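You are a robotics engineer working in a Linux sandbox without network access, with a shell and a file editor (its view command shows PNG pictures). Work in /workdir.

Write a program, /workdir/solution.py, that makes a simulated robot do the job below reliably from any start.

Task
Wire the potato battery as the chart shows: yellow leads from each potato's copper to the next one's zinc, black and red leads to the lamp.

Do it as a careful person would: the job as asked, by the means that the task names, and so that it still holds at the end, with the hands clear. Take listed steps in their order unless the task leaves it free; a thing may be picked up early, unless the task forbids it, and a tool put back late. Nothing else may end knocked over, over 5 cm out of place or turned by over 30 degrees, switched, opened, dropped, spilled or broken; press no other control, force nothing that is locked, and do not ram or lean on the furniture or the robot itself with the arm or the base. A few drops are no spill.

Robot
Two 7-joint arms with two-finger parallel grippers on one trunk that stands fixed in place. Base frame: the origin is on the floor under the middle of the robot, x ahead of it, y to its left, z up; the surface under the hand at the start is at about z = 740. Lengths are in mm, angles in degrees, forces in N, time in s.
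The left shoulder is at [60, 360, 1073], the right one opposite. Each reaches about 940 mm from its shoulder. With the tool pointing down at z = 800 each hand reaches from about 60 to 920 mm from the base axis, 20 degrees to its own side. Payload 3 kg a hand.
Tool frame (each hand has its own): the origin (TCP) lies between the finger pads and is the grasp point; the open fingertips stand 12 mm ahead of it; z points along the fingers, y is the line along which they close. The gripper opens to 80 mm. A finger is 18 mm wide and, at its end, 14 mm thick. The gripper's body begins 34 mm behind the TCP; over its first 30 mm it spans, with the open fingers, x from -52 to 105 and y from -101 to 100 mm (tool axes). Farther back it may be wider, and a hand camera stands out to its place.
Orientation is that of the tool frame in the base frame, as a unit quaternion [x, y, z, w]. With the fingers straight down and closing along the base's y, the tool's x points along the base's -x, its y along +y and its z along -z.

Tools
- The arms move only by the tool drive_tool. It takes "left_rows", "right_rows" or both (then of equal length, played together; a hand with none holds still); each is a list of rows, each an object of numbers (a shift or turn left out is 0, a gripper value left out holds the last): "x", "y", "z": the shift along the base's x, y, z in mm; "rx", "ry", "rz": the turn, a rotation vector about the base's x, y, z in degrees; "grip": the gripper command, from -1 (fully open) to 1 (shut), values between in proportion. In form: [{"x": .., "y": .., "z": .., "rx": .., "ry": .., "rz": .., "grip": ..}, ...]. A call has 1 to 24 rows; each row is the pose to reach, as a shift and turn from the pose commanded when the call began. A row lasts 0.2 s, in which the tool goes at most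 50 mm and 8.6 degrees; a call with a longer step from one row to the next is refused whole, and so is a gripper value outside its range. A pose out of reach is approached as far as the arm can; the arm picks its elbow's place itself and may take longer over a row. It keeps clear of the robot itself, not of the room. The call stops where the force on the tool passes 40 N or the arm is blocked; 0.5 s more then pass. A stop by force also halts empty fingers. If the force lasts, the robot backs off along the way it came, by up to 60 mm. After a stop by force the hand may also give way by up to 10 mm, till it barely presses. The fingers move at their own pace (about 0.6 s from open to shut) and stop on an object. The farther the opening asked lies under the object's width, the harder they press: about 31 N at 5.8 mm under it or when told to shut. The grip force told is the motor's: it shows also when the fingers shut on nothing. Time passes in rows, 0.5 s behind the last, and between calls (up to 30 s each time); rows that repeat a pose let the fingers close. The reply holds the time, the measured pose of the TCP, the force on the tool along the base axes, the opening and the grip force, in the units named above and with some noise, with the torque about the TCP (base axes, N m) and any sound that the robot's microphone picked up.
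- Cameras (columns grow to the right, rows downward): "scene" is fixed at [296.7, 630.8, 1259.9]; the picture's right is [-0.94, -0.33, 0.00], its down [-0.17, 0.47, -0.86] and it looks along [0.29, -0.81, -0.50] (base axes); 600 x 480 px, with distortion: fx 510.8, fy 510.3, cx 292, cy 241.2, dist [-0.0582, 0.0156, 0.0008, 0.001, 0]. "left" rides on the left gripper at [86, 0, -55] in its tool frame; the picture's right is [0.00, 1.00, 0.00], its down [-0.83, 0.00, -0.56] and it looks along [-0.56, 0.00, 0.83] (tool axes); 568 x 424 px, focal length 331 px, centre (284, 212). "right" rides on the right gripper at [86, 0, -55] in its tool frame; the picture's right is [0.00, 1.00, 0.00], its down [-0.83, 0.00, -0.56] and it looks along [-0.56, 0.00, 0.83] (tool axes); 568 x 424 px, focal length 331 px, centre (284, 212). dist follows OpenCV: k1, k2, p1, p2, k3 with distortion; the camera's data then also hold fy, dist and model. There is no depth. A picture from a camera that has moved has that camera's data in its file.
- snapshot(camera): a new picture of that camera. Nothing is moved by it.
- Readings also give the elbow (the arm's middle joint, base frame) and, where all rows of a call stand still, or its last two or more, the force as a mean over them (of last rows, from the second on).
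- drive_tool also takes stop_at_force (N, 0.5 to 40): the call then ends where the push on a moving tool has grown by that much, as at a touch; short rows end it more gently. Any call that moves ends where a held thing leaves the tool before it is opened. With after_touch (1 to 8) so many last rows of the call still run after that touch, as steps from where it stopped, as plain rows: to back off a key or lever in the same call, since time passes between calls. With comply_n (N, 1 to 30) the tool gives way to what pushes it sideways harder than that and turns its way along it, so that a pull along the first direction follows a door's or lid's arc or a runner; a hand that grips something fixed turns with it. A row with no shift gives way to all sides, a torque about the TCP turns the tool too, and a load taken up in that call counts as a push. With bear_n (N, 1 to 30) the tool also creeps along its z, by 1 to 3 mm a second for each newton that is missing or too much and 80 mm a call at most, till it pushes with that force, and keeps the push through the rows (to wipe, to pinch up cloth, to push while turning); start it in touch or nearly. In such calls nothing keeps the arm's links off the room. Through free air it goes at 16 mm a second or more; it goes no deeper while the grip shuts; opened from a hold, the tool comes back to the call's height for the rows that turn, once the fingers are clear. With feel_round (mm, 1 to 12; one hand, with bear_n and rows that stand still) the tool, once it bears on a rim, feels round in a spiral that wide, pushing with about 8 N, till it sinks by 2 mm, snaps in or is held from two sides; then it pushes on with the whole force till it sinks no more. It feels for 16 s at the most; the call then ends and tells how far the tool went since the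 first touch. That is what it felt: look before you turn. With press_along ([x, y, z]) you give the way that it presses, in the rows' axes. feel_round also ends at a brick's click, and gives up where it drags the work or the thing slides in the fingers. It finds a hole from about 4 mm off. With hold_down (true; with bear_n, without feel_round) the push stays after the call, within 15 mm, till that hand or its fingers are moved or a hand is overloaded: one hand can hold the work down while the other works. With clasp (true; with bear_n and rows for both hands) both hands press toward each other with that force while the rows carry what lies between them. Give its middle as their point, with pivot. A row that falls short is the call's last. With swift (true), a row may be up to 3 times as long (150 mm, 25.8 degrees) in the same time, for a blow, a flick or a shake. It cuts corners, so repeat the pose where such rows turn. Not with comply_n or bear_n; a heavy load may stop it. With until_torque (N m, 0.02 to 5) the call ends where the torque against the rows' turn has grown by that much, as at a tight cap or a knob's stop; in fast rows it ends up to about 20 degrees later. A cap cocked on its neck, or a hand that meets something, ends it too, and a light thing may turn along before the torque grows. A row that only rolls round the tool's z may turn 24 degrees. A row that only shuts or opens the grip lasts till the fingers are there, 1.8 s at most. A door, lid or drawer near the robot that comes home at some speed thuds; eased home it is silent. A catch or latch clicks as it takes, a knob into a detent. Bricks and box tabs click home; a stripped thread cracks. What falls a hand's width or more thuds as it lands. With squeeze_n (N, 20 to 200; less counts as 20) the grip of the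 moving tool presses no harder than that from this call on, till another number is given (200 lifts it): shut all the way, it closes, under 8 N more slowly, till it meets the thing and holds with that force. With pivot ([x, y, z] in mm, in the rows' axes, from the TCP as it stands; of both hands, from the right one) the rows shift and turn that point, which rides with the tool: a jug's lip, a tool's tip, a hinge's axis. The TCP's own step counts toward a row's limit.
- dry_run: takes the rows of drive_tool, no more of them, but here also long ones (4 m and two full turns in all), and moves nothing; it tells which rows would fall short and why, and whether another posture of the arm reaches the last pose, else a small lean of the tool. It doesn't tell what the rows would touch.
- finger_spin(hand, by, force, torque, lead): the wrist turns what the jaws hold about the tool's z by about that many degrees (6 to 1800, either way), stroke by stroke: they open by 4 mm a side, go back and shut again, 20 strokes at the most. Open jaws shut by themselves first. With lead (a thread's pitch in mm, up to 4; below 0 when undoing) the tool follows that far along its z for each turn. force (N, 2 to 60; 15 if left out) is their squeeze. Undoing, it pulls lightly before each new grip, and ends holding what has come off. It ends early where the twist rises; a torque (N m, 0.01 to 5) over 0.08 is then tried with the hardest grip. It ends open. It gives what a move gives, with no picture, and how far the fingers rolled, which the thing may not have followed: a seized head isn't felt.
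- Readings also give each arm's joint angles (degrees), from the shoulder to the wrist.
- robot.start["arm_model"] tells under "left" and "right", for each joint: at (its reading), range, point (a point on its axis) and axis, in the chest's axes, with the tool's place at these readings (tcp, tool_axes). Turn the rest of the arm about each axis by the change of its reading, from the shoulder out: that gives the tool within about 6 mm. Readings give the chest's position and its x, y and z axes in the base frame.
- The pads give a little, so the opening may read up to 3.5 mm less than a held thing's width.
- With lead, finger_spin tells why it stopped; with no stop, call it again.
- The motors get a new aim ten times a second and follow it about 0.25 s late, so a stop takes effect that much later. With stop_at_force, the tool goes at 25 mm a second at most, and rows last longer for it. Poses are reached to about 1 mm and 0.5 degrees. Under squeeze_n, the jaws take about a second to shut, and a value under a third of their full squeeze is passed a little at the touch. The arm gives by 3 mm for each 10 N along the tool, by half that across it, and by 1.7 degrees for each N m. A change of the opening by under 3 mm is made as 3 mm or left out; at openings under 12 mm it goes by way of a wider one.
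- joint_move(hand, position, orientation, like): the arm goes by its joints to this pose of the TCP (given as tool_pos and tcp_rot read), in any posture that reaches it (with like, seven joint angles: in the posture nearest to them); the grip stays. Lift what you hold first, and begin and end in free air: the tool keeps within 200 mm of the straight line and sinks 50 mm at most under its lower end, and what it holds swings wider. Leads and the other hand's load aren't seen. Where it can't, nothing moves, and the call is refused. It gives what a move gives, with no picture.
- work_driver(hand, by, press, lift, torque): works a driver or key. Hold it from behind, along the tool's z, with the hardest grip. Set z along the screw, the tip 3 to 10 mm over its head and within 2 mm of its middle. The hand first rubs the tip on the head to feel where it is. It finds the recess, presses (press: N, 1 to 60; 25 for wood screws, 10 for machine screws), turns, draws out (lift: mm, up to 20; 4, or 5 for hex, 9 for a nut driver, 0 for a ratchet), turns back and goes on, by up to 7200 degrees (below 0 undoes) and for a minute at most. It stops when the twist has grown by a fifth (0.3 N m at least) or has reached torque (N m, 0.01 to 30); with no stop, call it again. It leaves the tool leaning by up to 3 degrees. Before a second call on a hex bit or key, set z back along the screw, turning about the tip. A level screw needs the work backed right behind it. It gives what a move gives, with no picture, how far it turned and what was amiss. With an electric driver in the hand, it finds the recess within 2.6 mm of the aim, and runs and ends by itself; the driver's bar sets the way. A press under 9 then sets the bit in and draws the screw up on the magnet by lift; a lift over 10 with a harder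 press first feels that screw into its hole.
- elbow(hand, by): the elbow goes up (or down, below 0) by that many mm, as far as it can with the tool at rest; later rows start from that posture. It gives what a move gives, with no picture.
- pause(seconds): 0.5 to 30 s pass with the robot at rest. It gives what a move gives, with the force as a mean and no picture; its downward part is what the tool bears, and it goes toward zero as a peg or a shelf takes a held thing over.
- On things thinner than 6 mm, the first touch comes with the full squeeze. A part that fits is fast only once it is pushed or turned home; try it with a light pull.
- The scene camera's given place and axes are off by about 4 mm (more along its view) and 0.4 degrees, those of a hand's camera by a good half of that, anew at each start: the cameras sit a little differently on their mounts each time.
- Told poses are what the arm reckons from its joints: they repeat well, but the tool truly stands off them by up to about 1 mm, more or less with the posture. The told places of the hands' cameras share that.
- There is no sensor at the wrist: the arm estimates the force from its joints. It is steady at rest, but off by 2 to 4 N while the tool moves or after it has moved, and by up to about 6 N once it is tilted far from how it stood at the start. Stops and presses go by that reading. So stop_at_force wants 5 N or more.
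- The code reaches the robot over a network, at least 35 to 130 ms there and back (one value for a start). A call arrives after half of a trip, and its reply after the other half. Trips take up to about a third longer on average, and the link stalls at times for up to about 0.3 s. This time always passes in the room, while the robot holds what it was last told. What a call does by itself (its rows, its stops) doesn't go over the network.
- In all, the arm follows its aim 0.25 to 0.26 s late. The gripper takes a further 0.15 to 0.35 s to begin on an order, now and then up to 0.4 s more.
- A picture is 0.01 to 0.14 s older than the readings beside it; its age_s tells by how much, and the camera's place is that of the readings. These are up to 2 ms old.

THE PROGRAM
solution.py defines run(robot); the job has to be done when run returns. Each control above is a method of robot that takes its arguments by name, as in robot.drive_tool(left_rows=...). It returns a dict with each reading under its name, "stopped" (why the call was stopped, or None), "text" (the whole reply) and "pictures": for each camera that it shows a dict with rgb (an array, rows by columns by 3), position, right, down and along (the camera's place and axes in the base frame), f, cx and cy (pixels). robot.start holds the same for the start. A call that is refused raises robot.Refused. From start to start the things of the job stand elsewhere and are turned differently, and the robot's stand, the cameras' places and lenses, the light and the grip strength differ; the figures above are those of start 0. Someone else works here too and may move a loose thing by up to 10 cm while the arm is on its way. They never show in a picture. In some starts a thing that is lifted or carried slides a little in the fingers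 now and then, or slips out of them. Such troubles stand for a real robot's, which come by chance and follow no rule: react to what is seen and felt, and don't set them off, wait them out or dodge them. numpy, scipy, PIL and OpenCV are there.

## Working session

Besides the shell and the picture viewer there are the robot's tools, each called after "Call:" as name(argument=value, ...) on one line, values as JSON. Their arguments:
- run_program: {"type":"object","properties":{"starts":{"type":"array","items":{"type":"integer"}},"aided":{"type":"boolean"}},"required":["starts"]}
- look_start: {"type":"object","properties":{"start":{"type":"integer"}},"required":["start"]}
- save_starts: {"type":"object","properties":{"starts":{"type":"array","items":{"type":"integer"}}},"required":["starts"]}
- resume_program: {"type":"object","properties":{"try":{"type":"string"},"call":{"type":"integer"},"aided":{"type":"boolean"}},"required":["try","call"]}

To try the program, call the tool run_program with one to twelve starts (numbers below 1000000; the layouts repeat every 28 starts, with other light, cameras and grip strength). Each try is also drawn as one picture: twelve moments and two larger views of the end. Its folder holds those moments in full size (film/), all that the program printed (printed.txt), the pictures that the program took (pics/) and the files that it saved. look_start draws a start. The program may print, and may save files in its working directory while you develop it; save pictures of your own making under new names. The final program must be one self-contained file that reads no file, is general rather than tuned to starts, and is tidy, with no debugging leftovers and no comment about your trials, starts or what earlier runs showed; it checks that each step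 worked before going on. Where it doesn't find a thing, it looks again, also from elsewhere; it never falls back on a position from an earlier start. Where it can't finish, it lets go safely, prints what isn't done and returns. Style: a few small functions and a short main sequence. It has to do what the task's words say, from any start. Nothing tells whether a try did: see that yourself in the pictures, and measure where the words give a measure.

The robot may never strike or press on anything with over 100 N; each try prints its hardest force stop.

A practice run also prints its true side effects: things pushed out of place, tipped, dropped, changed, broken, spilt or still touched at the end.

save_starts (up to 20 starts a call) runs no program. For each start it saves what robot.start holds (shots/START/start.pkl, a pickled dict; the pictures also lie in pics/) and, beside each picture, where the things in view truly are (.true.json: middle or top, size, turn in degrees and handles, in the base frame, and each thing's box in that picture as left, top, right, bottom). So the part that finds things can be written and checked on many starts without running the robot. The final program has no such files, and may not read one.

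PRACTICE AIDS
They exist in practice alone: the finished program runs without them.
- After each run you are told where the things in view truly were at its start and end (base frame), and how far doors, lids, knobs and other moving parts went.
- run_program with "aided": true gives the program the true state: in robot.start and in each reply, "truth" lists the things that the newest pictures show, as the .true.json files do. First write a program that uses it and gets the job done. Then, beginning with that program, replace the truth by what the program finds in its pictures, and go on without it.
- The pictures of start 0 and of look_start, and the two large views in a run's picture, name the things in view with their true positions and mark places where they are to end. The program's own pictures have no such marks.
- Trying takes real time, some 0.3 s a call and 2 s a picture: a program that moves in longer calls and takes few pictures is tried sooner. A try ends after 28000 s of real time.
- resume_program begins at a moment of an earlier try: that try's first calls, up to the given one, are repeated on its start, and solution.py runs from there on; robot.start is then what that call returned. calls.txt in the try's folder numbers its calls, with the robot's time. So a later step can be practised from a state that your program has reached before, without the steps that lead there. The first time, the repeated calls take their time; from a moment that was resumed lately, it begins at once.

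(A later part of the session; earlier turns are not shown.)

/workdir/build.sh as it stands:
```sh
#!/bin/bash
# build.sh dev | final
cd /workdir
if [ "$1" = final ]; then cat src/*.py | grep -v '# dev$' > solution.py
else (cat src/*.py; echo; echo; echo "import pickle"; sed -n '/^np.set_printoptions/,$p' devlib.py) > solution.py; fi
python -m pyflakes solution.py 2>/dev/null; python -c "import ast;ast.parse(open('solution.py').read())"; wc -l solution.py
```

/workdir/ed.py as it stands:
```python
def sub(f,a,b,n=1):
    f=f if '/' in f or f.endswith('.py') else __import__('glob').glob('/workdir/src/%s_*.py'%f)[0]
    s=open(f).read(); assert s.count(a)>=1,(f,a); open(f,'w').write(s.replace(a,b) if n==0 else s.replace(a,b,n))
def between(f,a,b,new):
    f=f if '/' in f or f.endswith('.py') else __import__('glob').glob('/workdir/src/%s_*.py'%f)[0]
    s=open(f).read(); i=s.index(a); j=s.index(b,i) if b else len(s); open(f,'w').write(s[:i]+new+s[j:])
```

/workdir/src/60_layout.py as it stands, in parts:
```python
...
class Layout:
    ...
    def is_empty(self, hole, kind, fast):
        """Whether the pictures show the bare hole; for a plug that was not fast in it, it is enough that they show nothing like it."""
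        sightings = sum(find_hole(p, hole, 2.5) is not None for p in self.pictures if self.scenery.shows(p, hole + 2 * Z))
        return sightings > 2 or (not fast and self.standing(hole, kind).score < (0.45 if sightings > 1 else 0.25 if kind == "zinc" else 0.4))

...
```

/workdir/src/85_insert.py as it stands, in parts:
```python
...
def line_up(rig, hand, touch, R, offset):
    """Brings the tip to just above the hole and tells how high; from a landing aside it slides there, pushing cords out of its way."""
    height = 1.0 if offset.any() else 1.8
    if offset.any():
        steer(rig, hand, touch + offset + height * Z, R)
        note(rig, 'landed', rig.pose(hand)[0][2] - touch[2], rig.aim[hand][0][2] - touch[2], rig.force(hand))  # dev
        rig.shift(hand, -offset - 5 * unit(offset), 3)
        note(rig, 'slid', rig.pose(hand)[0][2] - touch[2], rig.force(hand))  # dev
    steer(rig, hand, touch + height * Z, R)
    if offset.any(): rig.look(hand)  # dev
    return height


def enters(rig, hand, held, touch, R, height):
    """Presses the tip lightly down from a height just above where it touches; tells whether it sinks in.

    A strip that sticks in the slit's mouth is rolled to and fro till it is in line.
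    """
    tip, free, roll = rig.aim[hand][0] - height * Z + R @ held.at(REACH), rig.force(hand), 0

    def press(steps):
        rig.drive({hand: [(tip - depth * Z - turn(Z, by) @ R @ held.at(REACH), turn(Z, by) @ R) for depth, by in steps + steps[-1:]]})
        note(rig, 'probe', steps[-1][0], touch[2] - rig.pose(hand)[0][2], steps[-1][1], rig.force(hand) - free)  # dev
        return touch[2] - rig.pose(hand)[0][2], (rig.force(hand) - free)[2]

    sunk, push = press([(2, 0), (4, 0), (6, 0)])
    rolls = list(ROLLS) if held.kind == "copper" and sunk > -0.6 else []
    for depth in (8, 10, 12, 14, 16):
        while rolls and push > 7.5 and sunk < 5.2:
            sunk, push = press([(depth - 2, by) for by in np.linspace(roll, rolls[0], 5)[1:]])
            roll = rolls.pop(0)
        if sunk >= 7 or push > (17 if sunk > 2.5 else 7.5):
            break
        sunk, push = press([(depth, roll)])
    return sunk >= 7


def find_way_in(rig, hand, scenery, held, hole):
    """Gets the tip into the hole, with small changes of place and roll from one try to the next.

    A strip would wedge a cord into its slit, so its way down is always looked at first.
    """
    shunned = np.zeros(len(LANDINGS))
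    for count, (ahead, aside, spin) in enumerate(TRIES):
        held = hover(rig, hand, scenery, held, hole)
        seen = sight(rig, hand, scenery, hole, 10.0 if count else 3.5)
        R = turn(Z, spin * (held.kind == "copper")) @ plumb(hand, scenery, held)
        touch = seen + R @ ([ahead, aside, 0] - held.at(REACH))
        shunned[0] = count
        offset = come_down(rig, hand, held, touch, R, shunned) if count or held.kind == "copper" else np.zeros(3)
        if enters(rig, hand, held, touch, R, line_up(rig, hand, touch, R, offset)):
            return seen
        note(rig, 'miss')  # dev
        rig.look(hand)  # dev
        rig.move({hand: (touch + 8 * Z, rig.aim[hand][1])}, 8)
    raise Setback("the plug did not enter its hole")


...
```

View /workdir/view/a.png

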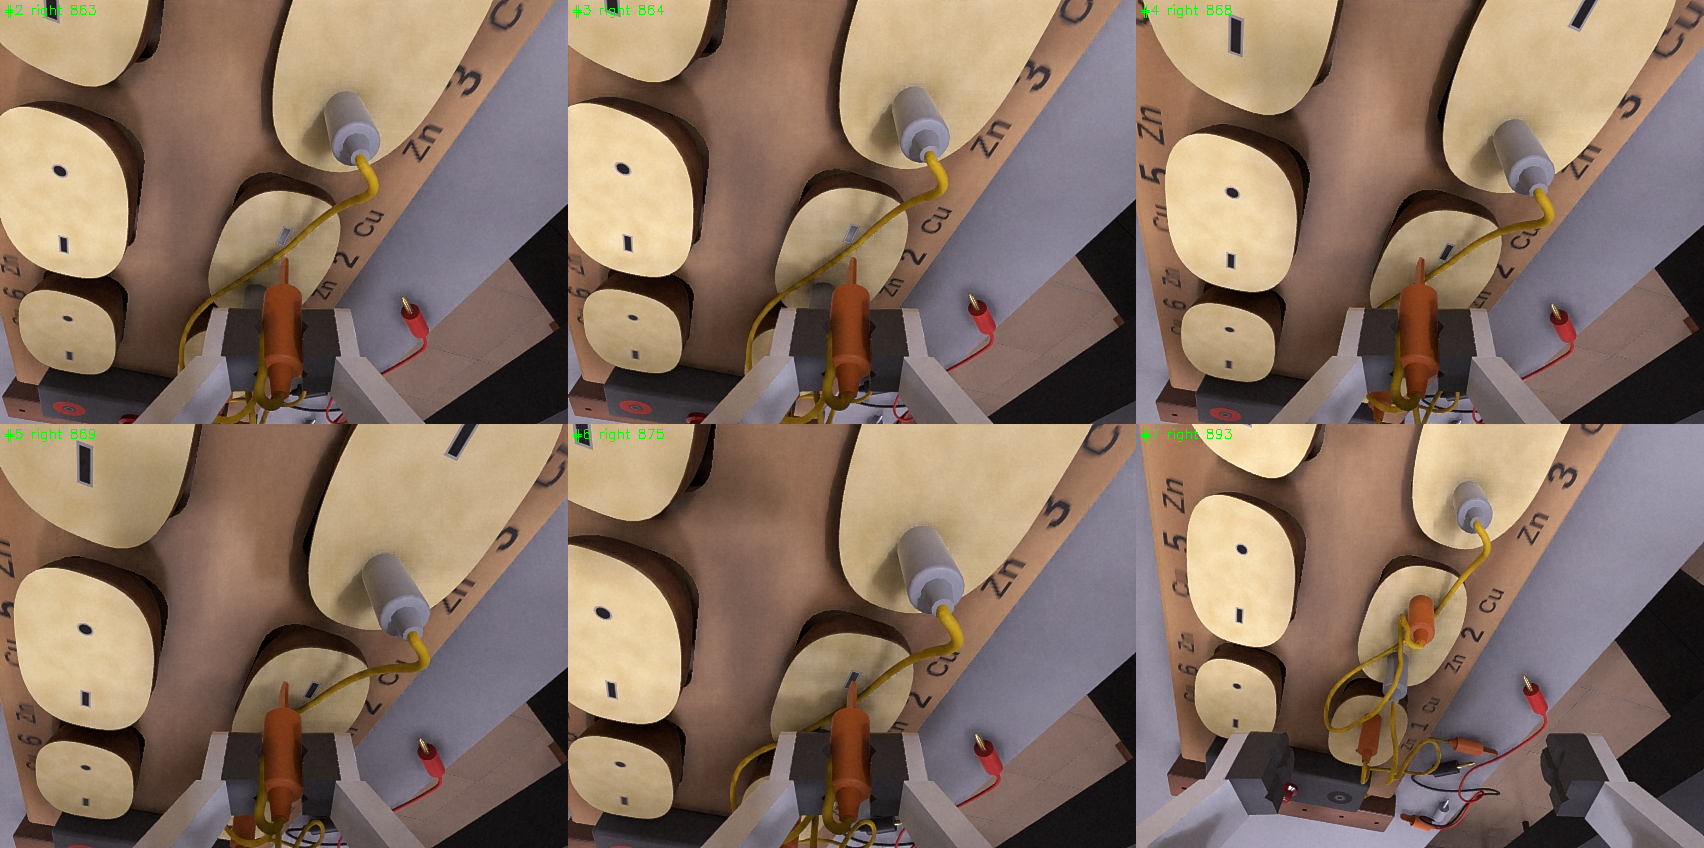

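```bash
cd /workdir && python - <<'E'
from ed import *
sub('85','height = 1.0 if offset.any() else 1.8','height = 0.6 if offset.any() else 1.8')
sub('85','def enters(rig, hand, held, touch, R, height):','def enters(rig, hand, held, touch, R, height, mouth):')
sub('85',"    A strip that sticks in the slit's mouth is rolled to and fro till it is in line.","    A strip that sticks deeper than the slit's mouth is rolled to and fro till it is in line; higher up it may stand on a cord.")
sub('85','if held.kind == "copper" and sunk > -0.6 else []','if held.kind == "copper" and sunk > mouth else []')
sub('85','line_up(rig, hand, touch, R, offset)):\n            return seen','line_up(rig, hand, touch, R, offset), mouth=2.3 if count < 2 else -0.6):\n            return seen')
E
./build.sh dev && rm -rf src_038 && cp -r src src_038
```

```text
2132 solution.py
```

Call:
run_program(starts=[214,220,221,222,224,228,230,236,240,241,244,247])

```text
start 214: the program ran to its end; ended at 2892 s after 2179 calls; force stops 0; side effects: none; picture: runs/038_start214/film.png
truly, at the start (base frame, mm): black lead middle [453.0, 144.0, 752.0]; black lamp plug middle [434.0, 131.0, 746.0], turned -173.0 degrees; zinc nail plug middle [428.0, 174.0, 746.0], turned 105.0 degrees; red lead middle [664.0, -17.0, 757.0]; red lamp plug middle [769.0, 55.0, 746.0], turned -35.0 degrees; copper strip plug middle [691.0, -100.0, 747.0], turned -33.0 degrees; yellow lead middle [548.0, 104.0, 754.0]; copper strip plug middle [694.0, 170.0, 746.0], turned -125.0 degrees; zinc nail plug middle [408.0, 41.0, 746.0], turned -124.0 degrees; yellow lead middle [535.0, -355.0, 764.0]; copper strip plug middle [685.0, -314.0, 746.0], turned 1.0 degrees; zinc nail plug middle [388.0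, -376.0, 746.0], turned -165.0 degrees; yellow lead middle [393.0, -233.0, 754.0]; copper strip plug middle [381.0, -188.0, 746.0], turned 153.0 degrees; zinc nail plug middle [398.0, -286.0, 746.0], turned -61.0 degrees; yellow lead middle [417.0, -298.0, 755.0]
truly, at the end (base frame, mm): black lead middle [490.0, -93.0, 802.0]; black lamp plug middle [510.0, -35.0, 799.0], turned 33.0 degrees; zinc nail plug middle [510.0, -104.0, 795.0], turned -47.0 degrees; red lead middle [598.0, -19.0, 805.0]; red lamp plug middle [600.0, -34.0, 800.0], turned -29.0 degrees; copper strip plug middle [604.0, -104.0, 795.0], turned 77.0 degrees; yellow lead middle [577.0, -163.0, 801.0]; copper strip plug middle [600.0, -202.0, 795.0], turned -87.0 degrees; zinc nail plug middle [595.0, -143.0, 797.0], turned -77.0 degrees; yellow lead middle [545.0, -122.0, 796.0]; copper strip plug middle [510.0, -144.0, 796.0], turned -90.0 degrees; zinc nail plug middle [510.0, -202.0, 796.0], turned -41.0 degrees; yellow lead middle [588.0, -244.0, 809.0]; copper strip plug middle [600.0, -299.0, 797.0], turned -90.0 degrees; zinc nail plug middle [600.0, -242.0, 795.0], turned -96.0 degrees; yellow lead middle [549.0, -292.0, 811.0]
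289 s: no plug was seen hanging clear
400 s: the fingers missed their aim (they are 12.8 mm apart)
566 s: another lead fell off this one and must not get under the wiring
1800 s: another lead hangs on this one
END 14 2891.7

start 220: the program ran to its end; ended at 2017 s after 1592 calls; force stops 0; side effects: none; picture: runs/038_start220/film.png
truly, at the start (base frame, mm): black lead middle [373.0, 303.0, 748.0]; black lamp plug middle [347.0, 269.0, 747.0], turned -118.0 degrees; zinc nail plug middle [385.0, 281.0, 746.0], turned -22.0 degrees; red lead middle [438.0, 291.0, 755.0]; red lamp plug middle [423.0, 275.0, 746.0], turned -82.0 degrees; copper strip plug middle [472.0, 262.0, 746.0], turned -33.0 degrees; yellow lead middle [584.0, 224.0, 755.0]; copper strip plug middle [583.0, 164.0, 746.0], turned -99.0 degrees; zinc nail plug middle [643.0, 211.0, 746.0], turned -10.0 degrees; yellow lead middle [348.0, -308.0, 765.0]; copper strip plug middle [328.0, -360.0, 746.0], turned -14.0 degrees; zinc nail plug middle [302.0, -241.0, 746.0], turned 133.0 degrees; yellow lead middle [328.0, -202.0, 761.0]; copper strip plug middle [304.0, -119.0, 746.0], turned 65.0 degrees; zinc nail plug middle [309.0, -219.0, 753.0], turned 116.0 degrees; yellow lead middle [499.0, -397.0, 755.0]
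truly, at the end (base frame, mm): black lead middle [418.0, 127.0, 799.0]; black lamp plug middle [410.0, 115.0, 800.0], turned -80.0 degrees; zinc nail plug middle [410.0, 46.0, 795.0], turned 64.0 degrees; red lead middle [539.0, 50.0, 804.0]; red lamp plug middle [500.0, 115.0, 799.0], turned -43.0 degrees; copper strip plug middle [500.0, 46.0, 795.0], turned -91.0 degrees; yellow lead middle [537.0, -51.0, 792.0]; copper strip plug middle [500.0, -51.0, 797.0], turned 91.0 degrees; zinc nail plug middle [500.0, 6.0, 795.0], turned 157.0 degrees; yellow lead middle [490.0, -159.0, 808.0]; copper strip plug middle [410.0, -190.0, 795.0], turned -93.0 degrees; zinc nail plug middle [500.0, -190.0, 795.0], turned -67.0 degrees; yellow lead middle [418.0, -55.0, 827.0]; copper strip plug middle [410.0, 6.0, 795.0], turned 93.0 degrees; zinc nail plug middle [410.0, -52.0, 795.0], turned 90.0 degrees; yellow lead middle [512.0, -67.0, 811.0]
END 14 2016.9

start 221: the program ran to its end; ended at 2049 s after 1590 calls; force stops 0; side effects: none; picture: runs/038_start221/film.png
truly, at the start (base frame, mm): black lead middle [548.0, 310.0, 744.0]; black lamp plug middle [495.0, 267.0, 746.0], turned -145.0 degrees; zinc nail plug middle [529.0, 281.0, 746.0], turned -165.0 degrees; red lead middle [416.0, 145.0, 742.0]; red lamp plug middle [425.0, 7.0, 747.0], turned -7.0 degrees; copper strip plug middle [451.0, 171.0, 747.0], turned -65.0 degrees; yellow lead middle [642.0, 296.0, 753.0]; copper strip plug middle [644.0, 270.0, 746.0], turned -64.0 degrees; zinc nail plug middle [685.0, 268.0, 746.0], turned -148.0 degrees; yellow lead middle [454.0, -151.0, 757.0]; copper strip plug middle [471.0, -41.0, 746.0], turned -4.0 degrees; zinc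 nail plug middle [461.0, -171.0, 746.0], turned 122.0 degrees; yellow lead middle [519.0, -334.0, 758.0]; copper strip plug middle [500.0, -339.0, 746.0], turned 65.0 degrees; zinc nail plug middle [540.0, -348.0, 746.0], turned 133.0 degrees; yellow lead middle [443.0, -190.0, 756.0]
truly, at the end (base frame, mm): black lead middle [523.0, 51.0, 801.0]; black lamp plug middle [560.0, 115.0, 800.0], turned 17.0 degrees; zinc nail plug middle [560.0, 46.0, 795.0], turned 88.0 degrees; red lead middle [645.0, 45.0, 815.0]; red lamp plug middle [650.0, 115.0, 800.0], turned 149.0 degrees; copper strip plug middle [650.0, 46.0, 795.0], turned 88.0 degrees; yellow lead middle [538.0, -65.0, 795.0]; copper strip plug middle [560.0, 6.0, 795.0], turned 87.0 degrees; yellow lead middle [582.0, -143.0, 814.0]; copper strip plug middle [560.0, -190.0, 797.0], turned 88.0 degrees; zinc nail plug middle [650.0, -190.0, 795.0], turned -159.0 degrees; yellow lead middle [659.0, -68.0, 807.0]; copper strip plug middle [650.0, -150.0, 795.0], turned 87.0 degrees; zinc nail plug middle [650.0, -92.0, 795.0], turned 27.0 degrees; yellow lead middle [544.0, -161.0, 806.0]; copper strip plug middle [560.0, -92.0, 795.0], turned -87.0 degrees
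END 14 2049.3

start 222: the program ran to its end; ended at 6674 s after 3965 calls; force stops 0; side effects: none; picture: runs/038_start222/film.png
truly, at the start (base frame, mm): black lead middle [538.0, 286.0, 749.0]; black lamp plug middle [536.0, 269.0, 747.0], turned -45.0 degrees; zinc nail plug middle [579.0, 266.0, 746.0], turned -16.0 degrees; red lead middle [529.0, 209.0, 758.0]; red lamp plug middle [519.0, 184.0, 746.0], turned 166.0 degrees; copper strip plug middle [493.0, 133.0, 747.0], turned -118.0 degrees; yellow lead middle [740.0, 296.0, 746.0]; copper strip plug middle [694.0, 278.0, 746.0], turned -124.0 degrees; zinc nail plug middle [738.0, 267.0, 746.0], turned 166.0 degrees; yellow lead middle [487.0, -212.0, 756.0]; copper strip plug middle [487.0, -107.0, 746.0], turned 168.0 degrees; zinc nail plug middle [503.0, -219.0, 746.0], turned -18.0 degrees; yellow lead middle [540.0, -235.0, 773.0]; copper strip plug middle [488.0, -171.0, 746.0], turned -127.0 degrees; zinc nail plug middle [635.0, -285.0, 775.0], turned -90.0 degrees; yellow lead middle [524.0, -292.0, 759.0]
truly, at the end (base frame, mm): black lead middle [751.0, 344.0, 748.0]; black lamp plug middle [659.0, 367.0, 747.0], turned 165.0 degrees; zinc nail plug middle [734.0, 334.0, 747.0], turned 130.0 degrees; red lead middle [533.0, 203.0, 761.0]; red lamp plug middle [520.0, 179.0, 747.0], turned 151.0 degrees; copper strip plug middle [493.0, 133.0, 747.0], turned -118.0 degrees; yellow lead middle [691.0, -79.0, 808.0]; copper strip plug middle [699.0, -162.0, 796.0], turned -92.0 degrees; zinc nail plug middle [700.0, -104.0, 795.0], turned 114.0 degrees; yellow lead middle [649.0, -158.0, 803.0]; copper strip plug middle [607.0, -199.0, 795.0], turned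 87.0 degrees; zinc nail plug middle [697.0, -202.0, 795.0], turned 64.0 degrees; yellow lead middle [638.0, 10.0, 801.0]; copper strip plug middle [614.0, -3.0, 796.0], turned 91.0 degrees; zinc nail plug middle [612.0, -61.0, 796.0], turned 128.0 degrees; yellow lead middle [636.0, -102.0, 795.0]
166 s: no plug was seen hanging clear
386 s: no plug was seen hanging clear
882 s: no plug was seen hanging clear
2355 s: no plug was seen hanging clear
2460 s: the hand met something above the lead
2701 s: no plug was seen hanging clear
2885 s: the hanging plug could not be caught
3101 s: no plug was seen hanging clear
3282 s: the hanging plug could not be caught
3499 s: no plug was seen hanging clear
3764 s: no plug was seen hanging clear
3943 s: the hanging plug could not be caught
4164 s: no plug was seen hanging clear
4352 s: the hanging plug could not be caught
4575 s: no plug was seen hanging clear
4790 s: the hanging plug could not be caught
5012 s: no plug was seen hanging clear
5287 s: no plug was seen hanging clear
5471 s: the hanging plug could not be caught
5689 s: no plug was seen hanging clear
5912 s: no plug was seen hanging clear
6136 s: no plug was seen hanging clear
6412 s: no plug was seen hanging clear
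6628 s: no plug was seen hanging clear
Not done: the black lead between 1Zn and black socket
Not done: the red lead between 6Cu and red socket
END 10 6674.3

start 224: the program ran to its end; ended at 2357 s after 1806 calls; force stops 0; side effects: none; picture: runs/038_start224/film.png
truly, at the start (base frame, mm): black lead middle [454.0, 121.0, 748.0]; black lamp plug middle [465.0, 39.0, 746.0], turned -12.0 degrees; zinc nail plug middle [514.0, 225.0, 746.0], turned 71.0 degrees; red lead middle [550.0, 76.0, 746.0]; red lamp plug middle [630.0, 88.0, 746.0], turned 73.0 degrees; copper strip plug middle [473.0, 96.0, 746.0], turned 88.0 degrees; yellow lead middle [716.0, 210.0, 746.0]; copper strip plug middle [654.0, 167.0, 746.0], turned 6.0 degrees; zinc nail plug middle [690.0, 181.0, 746.0], turned -176.0 degrees; yellow lead middle [424.0, -277.0, 753.0]; copper strip plug middle [430.0, -364.0, 746.0], turned 142.0 degrees; zinc nail plug middle [432.0, -193.0, 747.0], turned -157.0 degrees; yellow lead middle [451.0, -207.0, 755.0]; copper strip plug middle [468.0, -159.0, 746.0], turned 104.0 degrees; zinc nail plug middle [419.0, -246.0, 746.0], turned -113.0 degrees; yellow lead middle [596.0, -464.0, 755.0]
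truly, at the end (base frame, mm): black lead middle [536.0, -68.0, 814.0]; black lamp plug middle [560.0, 15.0, 799.0], turned 64.0 degrees; zinc nail plug middle [560.0, -54.0, 795.0], turned -62.0 degrees; red lead middle [666.0, -59.0, 811.0]; red lamp plug middle [650.0, 15.0, 799.0], turned 99.0 degrees; copper strip plug middle [650.0, -54.0, 795.0], turned 89.0 degrees; yellow lead middle [655.0, -75.0, 797.0]; copper strip plug middle [650.0, -152.0, 796.0], turned -90.0 degrees; zinc nail plug middle [650.0, -94.0, 796.0], turned -38.0 degrees; yellow lead middle [546.0, -180.0, 812.0]; copper strip plug middle [560.0, -192.0, 795.0], turned -93.0 degrees; zinc nail plug middle [560.0, -250.0, 795.0], turned 8.0 degrees; yellow lead middle [533.0, -157.0, 802.0]; copper strip plug middle [560.0, -94.0, 795.0], turned 89.0 degrees; zinc nail plug middle [560.0, -152.0, 795.0], turned 146.0 degrees; yellow lead middle [603.0, -264.0, 802.0]
148 s: the lead got caught or slipped as it was lifted
298 s: no plug was seen hanging clear
END 14 2356.6

start 228: the program ran to its end; ended at 2134 s after 1645 calls; force stops 0; side effects: none; picture: runs/038_start228/film.png
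truly, at the start (base frame, mm): black lead middle [514.0, 302.0, 744.0]; black lamp plug middle [488.0, 267.0, 746.0], turned -29.0 degrees; zinc nail plug middle [538.0, 271.0, 746.0], turned -107.0 degrees; red lead middle [503.0, 229.0, 756.0]; red lamp plug middle [488.0, 233.0, 747.0], turned -66.0 degrees; copper strip plug middle [431.0, 168.0, 746.0], turned 130.0 degrees; yellow lead middle [710.0, 279.0, 744.0]; copper strip plug middle [790.0, 269.0, 746.0], turned 40.0 degrees; zinc nail plug middle [777.0, 203.0, 746.0], turned -120.0 degrees; yellow lead middle [439.0, -280.0, 760.0]; copper strip plug middle [453.0, -210.0, 747.0], turned -47.0 degrees; zinc nail plug middle [461.0, -348.0, 746.0], turned 138.0 degrees; yellow lead middle [431.0, -32.0, 748.0]; copper strip plug middle [459.0, 61.0, 747.0], turned -135.0 degrees; zinc nail plug middle [436.0, -111.0, 749.0], turned -129.0 degrees; yellow lead middle [682.0, -266.0, 776.0]
truly, at the end (base frame, mm): black lead middle [534.0, 31.0, 838.0]; black lamp plug middle [560.0, 115.0, 799.0], turned 155.0 degrees; zinc nail plug middle [560.0, 46.0, 796.0], turned 34.0 degrees; red lead middle [638.0, 31.0, 808.0]; red lamp plug middle [650.0, 115.0, 799.0], turned 153.0 degrees; copper strip plug middle [650.0, 46.0, 795.0], turned 87.0 degrees; yellow lead middle [646.0, -68.0, 823.0]; copper strip plug middle [650.0, -52.0, 795.0], turned -87.0 degrees; zinc nail plug middle [650.0, 6.0, 796.0], turned 112.0 degrees; yellow lead middle [582.0, -149.0, 814.0]; copper strip plug middle [560.0, -190.0, 796.0], turned -87.0 degrees; zinc nail plug middle [650.0, -190.0, 795.0], turned -99.0 degrees; yellow lead middle [659.0, -69.0, 812.0]; copper strip plug middle [650.0, -150.0, 795.0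], turned 93.0 degrees; zinc nail plug middle [650.0, -92.0, 795.0], turned -9.0 degrees; yellow lead middle [544.0, 20.0, 797.0]
END 14 2134.3

start 230: the program ran to its end; ended at 2070 s after 1625 calls; force stops 0; side effects: none; picture: runs/038_start230/film.png
truly, at the start (base frame, mm): black lead middle [466.0, 142.0, 745.0]; black lamp plug middle [442.0, 46.0, 746.0], turned -48.0 degrees; zinc nail plug middle [579.0, 119.0, 746.0], turned 49.0 degrees; red lead middle [467.0, -71.0, 743.0]; red lamp plug middle [442.0, -179.0, 746.0], turned -150.0 degrees; copper strip plug middle [480.0, 26.0, 746.0], turned -6.0 degrees; yellow lead middle [780.0, 117.0, 745.0]; copper strip plug middle [785.0, 122.0, 746.0], turned 66.0 degrees; zinc nail plug middle [821.0, 81.0, 746.0], turned -32.0 degrees; yellow lead middle [468.0, -438.0, 764.0]; copper strip plug middle [457.0, -361.0, 746.0], turned -45.0 degrees; zinc nail plug middle [461.0, -498.0, 746.0], turned 134.0 degrees; yellow lead middle [427.0, -362.0, 745.0]; copper strip plug middle [423.0, -241.0, 746.0], turned 145.0 degrees; zinc nail plug middle [437.0, -529.0, 746.0], turned -144.0 degrees; yellow lead middle [445.0, -322.0, 754.0]
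truly, at the end (base frame, mm): black lead middle [556.0, -119.0, 818.0]; black lamp plug middle [560.0, -35.0, 800.0], turned 103.0 degrees; zinc nail plug middle [560.0, -104.0, 796.0], turned 142.0 degrees; red lead middle [658.0, -17.0, 804.0]; red lamp plug middle [650.0, -35.0, 800.0], turned -180.0 degrees; copper strip plug middle [650.0, -103.0, 796.0], turned 90.0 degrees; yellow lead middle [641.0, -120.0, 809.0]; copper strip plug middle [650.0, -202.0, 795.0], turned -89.0 degrees; zinc nail plug middle [650.0, -144.0, 797.0], turned 56.0 degrees; yellow lead middle [604.0, -246.0, 813.0]; copper strip plug middle [560.0, -242.0, 795.0], turned -93.0 degrees; zinc nail plug middle [560.0, -300.0, 795.0], turned -115.0 degrees; yellow lead middle [643.0, -304.0, 809.0]; copper strip plug middle [560.0, -340.0, 795.0], turned -93.0 degrees; zinc nail plug middle [650.0, -340.0, 795.0], turned -149.0 degrees; yellow lead middle [661.0, -223.0, 807.0]
END 14 2070.1

start 236: the program ran to its end; ended at 2515 s after 1830 calls; force stops 0; side effects: none; picture: runs/038_start236/film.png
truly, at the start (base frame, mm): black lead middle [526.0, 274.0, 746.0]; black lamp plug middle [654.0, 252.0, 746.0], turned -34.0 degrees; zinc nail plug middle [347.0, 283.0, 746.0], turned -108.0 degrees; red lead middle [459.0, 312.0, 751.0]; red lamp plug middle [426.0, 269.0, 746.0], turned 56.0 degrees; copper strip plug middle [472.0, 279.0, 746.0], turned -76.0 degrees; yellow lead middle [594.0, 138.0, 752.0]; copper strip plug middle [579.0, 190.0, 746.0], turned 3.0 degrees; zinc nail plug middle [596.0, 0.0, 746.0], turned -15.0 degrees; yellow lead middle [582.0, -132.0, 760.0]; copper strip plug middle [579.0, -139.0, 746.0], turned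 174.0 degrees; zinc nail plug middle [580.0, -50.0, 746.0], turned -131.0 degrees; yellow lead middle [391.0, -358.0, 755.0]; copper strip plug middle [355.0, -351.0, 746.0], turned 180.0 degrees; zinc nail plug middle [392.0, -349.0, 746.0], turned 152.0 degrees; yellow lead middle [310.0, -299.0, 759.0]
truly, at the end (base frame, mm): black lead middle [392.0, 35.0, 811.0]; black lamp plug middle [410.0, 115.0, 799.0], turned -15.0 degrees; zinc nail plug middle [410.0, 46.0, 795.0], turned 31.0 degrees; red lead middle [510.0, 29.0, 827.0]; red lamp plug middle [500.0, 115.0, 799.0], turned 5.0 degrees; copper strip plug middle [500.0, 46.0, 795.0], turned 88.0 degrees; yellow lead middle [468.0, -231.0, 791.0]; copper strip plug middle [410.0, -190.0, 795.0], turned -87.0 degrees; zinc nail plug middle [500.0, -190.0, 795.0], turned 2.0 degrees; yellow lead middle [451.0, -142.0, 811.0]; copper strip plug middle [410.0, -92.0, 796.0], turned 93.0 degrees; zinc nail plug middle [410.0, -150.0, 795.0], turned 28.0 degrees; yellow lead middle [499.0, 21.0, 805.0]; copper strip plug middle [500.0, -52.0, 795.0], turned 93.0 degrees; zinc nail plug middle [500.0, 6.0, 796.0], turned -10.0 degrees; yellow lead middle [467.0, -155.0, 818.0]
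517 s: no plug was seen hanging clear
1470 s: the hand met something above the lead
2176 s: no plug was seen hanging clear
END 14 2514.6

start 240: the program ran to its end; ended at 2667 s after 1911 calls; force stops 0; side effects: none; picture: runs/038_start240/film.png
truly, at the start (base frame, mm): black lead middle [353.0, -26.0, 764.0]; black lamp plug middle [333.0, 28.0, 746.0], turned 11.0 degrees; zinc nail plug middle [314.0, -104.0, 747.0], turned -124.0 degrees; red lead middle [605.0, 177.0, 745.0]; red lamp plug middle [620.0, 205.0, 746.0], turned 82.0 degrees; copper strip plug middle [610.0, 171.0, 749.0], turned 132.0 degrees; yellow lead middle [513.0, 175.0, 745.0]; copper strip plug middle [496.0, 168.0, 746.0], turned -42.0 degrees; zinc nail plug middle [534.0, 170.0, 746.0], turned 127.0 degrees; yellow lead middle [319.0, -262.0, 752.0]; copper strip plug middle [279.0, -351.0, 746.0], turned 96.0 degrees; zinc nail plug middle [261.0, -308.0, 746.0], turned 170.0 degrees; yellow lead middle [326.0, -285.0, 758.0]; copper strip plug middle [327.0, -256.0, 746.0], turned -55.0 degrees; zinc nail plug middle [260.0, -231.0, 746.0], turned -107.0 degrees; yellow lead middle [483.0, -358.0, 760.0]
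truly, at the end (base frame, mm): black lead middle [427.0, -58.0, 819.0]; black lamp plug middle [410.0, 15.0, 799.0], turned -139.0 degrees; zinc nail plug middle [410.0, -54.0, 795.0], turned -4.0 degrees; red lead middle [488.0, -69.0, 826.0]; red lamp plug middle [500.0, 15.0, 800.0], turned 106.0 degrees; copper strip plug middle [500.0, -54.0, 795.0], turned -93.0 degrees; yellow lead middle [460.0, -189.0, 810.0]; copper strip plug middle [500.0, -250.0, 795.0], turned 91.0 degrees; zinc nail plug middle [500.0, -192.0, 796.0], turned -161.0 degrees; yellow lead middle [420.0, -252.0, 808.0]; copper strip plug middle [410.0, -290.0, 795.0], turned -87.0 degrees; zinc nail plug middle [500.0, -290.0, 795.0], turned 159.0 degrees; yellow lead middle [483.0, -164.0, 803.0]; copper strip plug middle [500.0, -152.0, 795.0], turned -90.0 degrees; zinc nail plug middle [500.0, -94.0, 795.0], turned 129.0 degrees; yellow lead middle [440.0, -169.0, 807.0]
248 s: no plug was seen hanging clear
430 s: no plug was seen hanging clear
1486 s: another lead fell off this one and must not get under the wiring
END 14 2667.1

start 241: the program ran to its end; ended at 2658 s after 1870 calls; force stops 2, the hardest at 40 N; side effects: none; picture: runs/038_start241/film.png
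truly, at the start (base frame, mm): black lead middle [376.0, 171.0, 742.0]; black lamp plug middle [407.0, 103.0, 746.0], turned -48.0 degrees; zinc nail plug middle [382.0, 189.0, 746.0], turned -175.0 degrees; red lead middle [361.0, 125.0, 743.0]; red lamp plug middle [386.0, -20.0, 746.0], turned -131.0 degrees; copper strip plug middle [398.0, 229.0, 746.0], turned 103.0 degrees; yellow lead middle [504.0, 146.0, 745.0]; copper strip plug middle [401.0, 63.0, 746.0], turned -88.0 degrees; zinc nail plug middle [559.0, 176.0, 746.0], turned 94.0 degrees; yellow lead middle [445.0, -385.0, 755.0]; copper strip plug middle [446.0, -405.0, 746.0], turned -106.0 degrees; zinc nail plug middle [469.0, -361.0, 746.0], turned 0.0 degrees; yellow lead middle [533.0, -291.0, 768.0]; copper strip plug middle [613.0, -252.0, 746.0], turned 87.0 degrees; zinc nail plug middle [450.0, -252.0, 746.0], turned -93.0 degrees; yellow lead middle [541.0, -195.0, 765.0]
truly, at the end (base frame, mm): black lead middle [486.0, 39.0, 810.0]; black lamp plug middle [510.0, 115.0, 799.0], turned 121.0 degrees; zinc nail plug middle [510.0, 46.0, 795.0], turned 137.0 degrees; red lead middle [587.0, 34.0, 830.0]; red lamp plug middle [600.0, 115.0, 800.0], turned 75.0 degrees; copper strip plug middle [600.0, 46.0, 795.0], turned 92.0 degrees; yellow lead middle [569.0, -102.0, 802.0]; copper strip plug middle [600.0, -150.0, 795.0], turned 92.0 degrees; zinc nail plug middle [600.0, -92.0, 795.0], turned -59.0 degrees; yellow lead middle [616.0, 27.0, 807.0]; copper strip plug middle [600.0, -51.0, 795.0], turned 90.0 degrees; zinc nail plug middle [600.0, 6.0, 796.0], turned -63.0 degrees; yellow lead middle [504.0, -67.0, 828.0]; copper strip plug middle [510.0, -92.0, 796.0], turned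 93.0 degrees; zinc nail plug middle [510.0, -150.0, 796.0], turned -9.0 degrees; yellow lead middle [515.0, 23.0, 800.0]
146 s: the fingers met something
250 s: the lead got caught or slipped as it was lifted
338 s: the fingers met something
1658 s: no plug was seen hanging clear
END 14 2658.1

start 244: the program ran to its end; ended at 2582 s after 1968 calls; force stops 0; side effects: none; picture: runs/038_start244/film.png
truly, at the start (base frame, mm): black lead middle [363.0, -62.0, 745.0]; black lamp plug middle [365.0, -84.0, 746.0], turned -17.0 degrees; zinc nail plug middle [324.0, -52.0, 746.0], turned 165.0 degrees; red lead middle [583.0, 110.0, 767.0]; red lamp plug middle [647.0, 46.0, 746.0], turned -28.0 degrees; copper strip plug middle [507.0, 65.0, 775.0], turned -94.0 degrees; yellow lead middle [384.0, 35.0, 758.0]; copper strip plug middle [333.0, 21.0, 746.0], turned 167.0 degrees; zinc nail plug middle [402.0, 16.0, 746.0], turned -95.0 degrees; yellow lead middle [405.0, -442.0, 765.0]; copper strip plug middle [312.0, -462.0, 746.0], turned 172.0 degrees; zinc nail plug middle [529.0, -396.0, 746.0], turned 85.0 degrees; yellow lead middle [352.0, -285.0, 751.0]; copper strip plug middle [325.0, -199.0, 746.0], turned -144.0 degrees; zinc nail plug middle [351.0, -296.0, 748.0], turned 38.0 degrees; yellow lead middle [697.0, -481.0, 755.0]
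truly, at the end (base frame, mm): black lead middle [440.0, -122.0, 829.0]; black lamp plug middle [460.0, -35.0, 800.0], turned 139.0 degrees; zinc nail plug middle [460.0, -104.0, 795.0], turned 94.0 degrees; red lead middle [558.0, -107.0, 806.0]; red lamp plug middle [550.0, -35.0, 799.0], turned -147.0 degrees; copper strip plug middle [550.0, -104.0, 795.0], turned -92.0 degrees; yellow lead middle [431.0, -229.0, 800.0]; copper strip plug middle [460.0, -242.0, 795.0], turned -87.0 degrees; zinc nail plug middle [460.0, -300.0, 795.0], turned -44.0 degrees; yellow lead middle [443.0, -127.0, 804.0]; copper strip plug middle [460.0, -144.0, 795.0], turned -88.0 degrees; zinc nail plug middle [460.0, -202.0, 796.0], turned 172.0 degrees; yellow lead middle [495.0, -296.0, 810.0]; copper strip plug middle [460.0, -339.0, 795.0], turned -90.0 degrees; zinc nail plug middle [550.0, -340.0, 796.0], turned 51.0 degrees; yellow lead middle [534.0, -222.0, 805.0]
220 s: no plug was seen hanging clear
327 s: the hand met something above the lead
1259 s: no plug was seen hanging clear
1986 s: another lead fell off this one and must not get under the wiring
END 14 2582.0

start 247: the program ran to its end; ended at 2856 s after 2127 calls; force stops 1, the hardest at 66 N; side effects: none; picture: runs/038_start247/film.png
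truly, at the start (base frame, mm): black lead middle [331.0, 118.0, 759.0]; black lamp plug middle [321.0, 187.0, 746.0], turned 133.0 degrees; zinc nail plug middle [309.0, 41.0, 746.0], turned -69.0 degrees; red lead middle [293.0, -65.0, 745.0]; red lamp plug middle [322.0, -90.0, 746.0], turned -30.0 degrees; copper strip plug middle [280.0, -83.0, 749.0], turned 59.0 degrees; yellow lead middle [602.0, 105.0, 754.0]; copper strip plug middle [578.0, 61.0, 746.0], turned -133.0 degrees; zinc nail plug middle [616.0, 119.0, 746.0], turned 101.0 degrees; yellow lead middle [304.0, -337.0, 755.0]; copper strip plug middle [309.0, -318.0, 746.0], turned -91.0 degrees; zinc nail plug middle [304.0, -348.0, 746.0], turned 67.0 degrees; yellow lead middle [322.0, -157.0, 767.0]; copper strip plug middle [309.0, -232.0, 746.0], turned -95.0 degrees; zinc nail plug middle [264.0, -137.0, 746.0], turned -171.0 degrees; yellow lead middle [452.0, -460.0, 755.0]
truly, at the end (base frame, mm): black lead middle [435.0, 12.0, 813.0]; black lamp plug middle [410.0, 15.0, 799.0], turned -118.0 degrees; zinc nail plug middle [410.0, -54.0, 796.0], turned -139.0 degrees; red lead middle [535.0, -52.0, 798.0]; red lamp plug middle [500.0, 15.0, 799.0], turned -153.0 degrees; copper strip plug middle [500.0, -54.0, 795.0], turned -87.0 degrees; yellow lead middle [431.0, -166.0, 804.0]; copper strip plug middle [410.0, -94.0, 795.0], turned 87.0 degrees; zinc nail plug middle [410.0, -152.0, 795.0], turned 24.0 degrees; yellow lead middle [432.0, -253.0, 824.0]; copper strip plug middle [410.0, -290.0, 795.0], turned -93.0 degrees; zinc nail plug middle [500.0, -290.0, 795.0], turned -129.0 degrees; yellow lead middle [511.0, -176.0, 809.0]; copper strip plug middle [500.0, -152.0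, 797.0], turned -89.0 degrees; zinc nail plug middle [500.0, -94.0, 795.0], turned -117.0 degrees; yellow lead middle [468.0, -182.0, 807.0]
418 s: the lead got caught or slipped as it was lifted
1216 s: the plug has slid too far in the fingers
1333 s: the lead got caught or slipped as it was lifted
1414 s: the fingers met something
1530 s: no plug was seen hanging clear
1910 s: a move fell short (out of reach)
END 14 2855.8
```

```bash
cd /workdir; python sm.py 038 222 214 247 | cut -c1-200; awk '$1>=2150 && $1<=3300' runs/038_start222/notes.txt | grep -v -E "drift|plain|stands" | cut -c1-170
```

```text
038_start214 
 96#53 yR [102 -126 -20] [#75 no plug was seen hanging cle] 
 364#98 yR [-158 -160 -19] [#99 fingers missed their aim (th] [#101 thud] 
 445#122 yR cop[-195 -264 -41] [#136 thud, thud] [#139 another lead fell off this o] 
 645#162 yR cop[-79 -392 -41] 2Zn 1Cu 
 910#220 yR cop[-96 -359 -41] 3Zn 2Cu 
 1186#282 yR [-173 -181 -33] 4Zn 3Cu 
 1462#343 yR cop[-169 39 -41] 5Zn 4Cu 
 1739#406 yR [94 164 -17] [#412 another lead hangs on this o] 
 1874#435 yR [-88 263 -16] 5Cu [#475 pop] 6Zn 
 2164#497 bL bla[-121 347 -41] 1Zn black 
 2469#554 rR [-34 -347 -42] 6Cu(3m) red [#645 PROUD 6Cu] [#666 END 14]
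038_start222 
 96#53 yR [-71 -185 -18] [#59 no plug was seen hanging cle] 
 245#82 yL cop[-169 -36 -41] [#95 no plug was seen hanging cle] 
 466#118 yR [-27 -439 -35] 2Zn 1Cu 
 746#178 yL [-8 385 -43] [#190 no plug was seen hanging cle] 
 960#213 yR [10 -439 -41] 3Zn 2Cu 
 1244#275 yL [-15 370 -40] 4Zn ns 3Cu 
 1593#348 yL [-88 472 -41] 5Zn 4Cu 
 1930#424 yR [99 -324 -14] 5Cu 6Zn 
 2214#487 bL [-160 322 -42] [#500 no plug was seen hanging cle] 
 2430#523 bL [-84 404 -42] [F] [#524 hand met something above lea] 
 2507#547 bL [-61 413 -41] [#569 no plug was seen hanging cle] 
 2781#592 bL [-52 391 -40] [#619 hanging plug could not be ca] 
 2962#642 bL [-73 450 -38] [#654 no plug was seen hanging cle] 
 3179#677 bL [-52 341 -41] [#704 hanging plug could not be ca] 
 3361#727 bL bla[-73 488 -41] [#739 no plug was seen hanging cle] 
 3576#762 bL [-75 372 -40] [#784 no plug was seen hanging cle] 
 3843#807 bL [-31 498 -39] [#834 hanging plug could not be ca] 
 4019#857 bL [-39 332 -43] [#869 no plug was seen hanging cle] 
 4240#892 bL [-60 432 -40] [#919 hanging plug could not be ca] 
 4428#942 bL [-69 397 -32] [#954 no plug was seen hanging cle] 
 4654#977 bL [-76 419 -37] [#1008 hanging plug could not be ca] 
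 4870#1031 bL [-52 364 -40] [#1043 no plug was seen hanging cle] 
 5090#1066 bL [-25 446 -43] [#1088 no plug was seen hanging cle] 
 5362#1111 bL [-37 404 -41] [#1138 hanging plug could not be ca] 
 5548#1161 bL [-42 510 -42] [#1173 no plug was seen hanging cle] 
 5768#1196 bL [-41 450 -38] [#1208 no plug was seen hanging cle] 
 5992#1231 bL [-38 429 -40] [#1243 no plug was seen hanging cle] 
 6213#1266 bL [-21 402 -36] [#1288 no plug was seen hanging cle] 
 6488#1311 bL [3 430 -40] [#1323 no plug was seen hanging cle] [#1325 END 10]
038_start247 
 97#53 yL cop[127 229 -41] 2Zn 1Cu 
 373#110 yR [105 -196 -9] [F] [#112 lead got caught or slipped a] 
 462#135 yR [85 -218 -4] 2Cu 3Zn 
 748#196 yL [-108 -149 -19] 3Cu 4Zn 
 1108#270 yR [20 -310 -20] [#286 plug has slid too far in fin] 
 1289#309 yR [-40 364 -41] [F] [#311 lead got caught or slipped a] 
 1377#334 yR [-102 47 -20] [F] [STOP (right hand): the force on the tool pass] [#335 fingers met something] 
 1461#358 yR [-80 370 -44] [#365 no plug was seen hanging cle] 
 1610#388 yR [-29 -433 -39] 5Zn 4Cu 
 1881#445 yL [-108 -66 -13] [#445 reach] 
 1960#468 yL [-106 -11 -15] 6Zn ns 5Cu(2m) 
 2319#550 bR [-5 -391 -41] black 1Zn 
 2572#600 rL [-172 141 -30] red 6Cu [#661 END 14]
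2156 #465 push True 808.3 [-0.6 -0.3 10.6]
2157 #465 eased 0 [-4.1 -3.5 4.8]
2163 #466 SEATED 6Zn
2214 #487 board [-0.28 0.17 0.13] -0.65
2214 #487 GRASP black left ['left', 'right'] None [-160 322 -42] 31.5 o13
2250 #488 closed 0 [-1.2 0.1 2.2]
2282 #494 hang [0, 29, 0]
2307 #497 hang [0, 119, 0]
2334 #500 hang [0, 74, 0]
2355 #500 SETBACK no plug was seen hanging clear
2430 #523 board [-0.25 0.04 0.13] -0.75
2430 #523 GRASP black left ['left', 'right'] None [-84 404 -42] 58 o13
2460 #524 STOP stopped in row 4 (left hand): the force on the tool changed by as much [-1.5 0.6 1.9] [-0.1 1.9 0.3]
2460 #524 down [ 0.32  0.82 13.1 ] left t 2460.3 stopped in row 4 (left hand): the force  [586.9, 325.3, 765.0] F [-1.5, 0.6, 1.9] w 12.7 []
2460 #524 SETBACK the hand met something above the lead
2507 #547 board [-0.37 -0.05 0.04] -0.74
2507 #547 GRASP black left ['left', 'right'] None [-61 413 -41] 58 o13
2543 #548 closed 0 [-0.9 1 -0.3]
2573 #553 hang black 0.65 [-6 -14 -304] 19 [0, 48, 0]
2578 #556 near black 0.69 0.69 [-0.06 0.32 -0.94] [0 0 0] 
2606 #560 behind 0.86 0.7 [-14.1 0.06 1.12] -0.04 
2616 #560 taken 12 [-1.13 -0 7.7] 0 [0 0 0]
2629 #563 hang [0, 31, 0]
2655 #566 hang [0, 97, 0]
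2680 #569 hang [0, 78, 0]
2701 #569 SETBACK no plug was seen hanging clear
2781 #592 board [-0.38 -0.06 0.04] -0.69
2781 #592 GRASP black left ['left', 'right'] None [-52 391 -40] 58 o13
2815 #593 closed 0.4 [0.3 0.3 1.7]
2846 #598 hang black 0.64 [-3 -16 -319] 23 [12, 78, 0]
2852 #601 near black 0.56 0.71 [-0.35 -0.17 -0.92] [0 0 0] 
2858 #604 hang black 0.63 [-3 -15 -318] 26 [10, 68, 0]
2864 #607 near black 0.55 0.7 [-0.34 -0.16 -0.93] [0 0 0] 
2869 #610 hang black 0.63 [-3 -16 -319] 27 [0, 58, 0]
2875 #613 near black 0.56 0.72 [-0.35 -0.16 -0.92] [0 0 0] 
2880 #616 hang black 0.63 [-3 -15 -318] 26 [12, 74, 0]
2885 #619 near black 0.56 0.71 [-0.34 -0.17 -0.93] [0 0 0] 
2885 #619 SETBACK the hanging plug could not be caught
2962 #642 board [-0.41 0.01 0.08] -0.72
2962 #642 GRASP black left ['left', 'right'] None [-73 450 -38] 30 o13
2996 #643 closed 0 [-0.8 1.1 1.3]
3027 #648 hang [0, 40, 0]
3053 #651 hang [0, 100, 0]
3079 #654 hang [0, 81, 0]
3101 #654 SETBACK no plug was seen hanging clear
3179 #677 board [-0.36 0.02 0.06] -0.67
3179 #677 GRASP black left ['left', 'right'] None [-52 341 -41] 58 o13
3212 #678 closed 0 [-0.9 -0.2 2.9]
3242 #683 hang black 0.63 [4 -18 -284] 20 [14, 49, 0]
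3248 #686 near black 0.56 0.71 [-0.34 -0.11 -0.93] [0 0 0] 
3253 #689 hang black 0.62 [4 -18 -284] 20 [10, 51, 0]
3258 #692 near black 0.56 0.71 [-0.35 -0.1 -0.93] [0 0 0] 
3264 #695 hang black 0.63 [4 -17 -283] 21 [11, 40, 0]
3269 #698 near black 0.56 0.71 [-0.34 -0.1 -0.93] [0 0 0] 
3276 #701 hang black 0.63 [4 -16 -283] 23 [0, 52, 0]
3282 #704 near black 0.57 0.72 [-0.34 -0.1 -0.93] [0 0 0] 
3282 #704 SETBACK the hanging plug could not be caught
```

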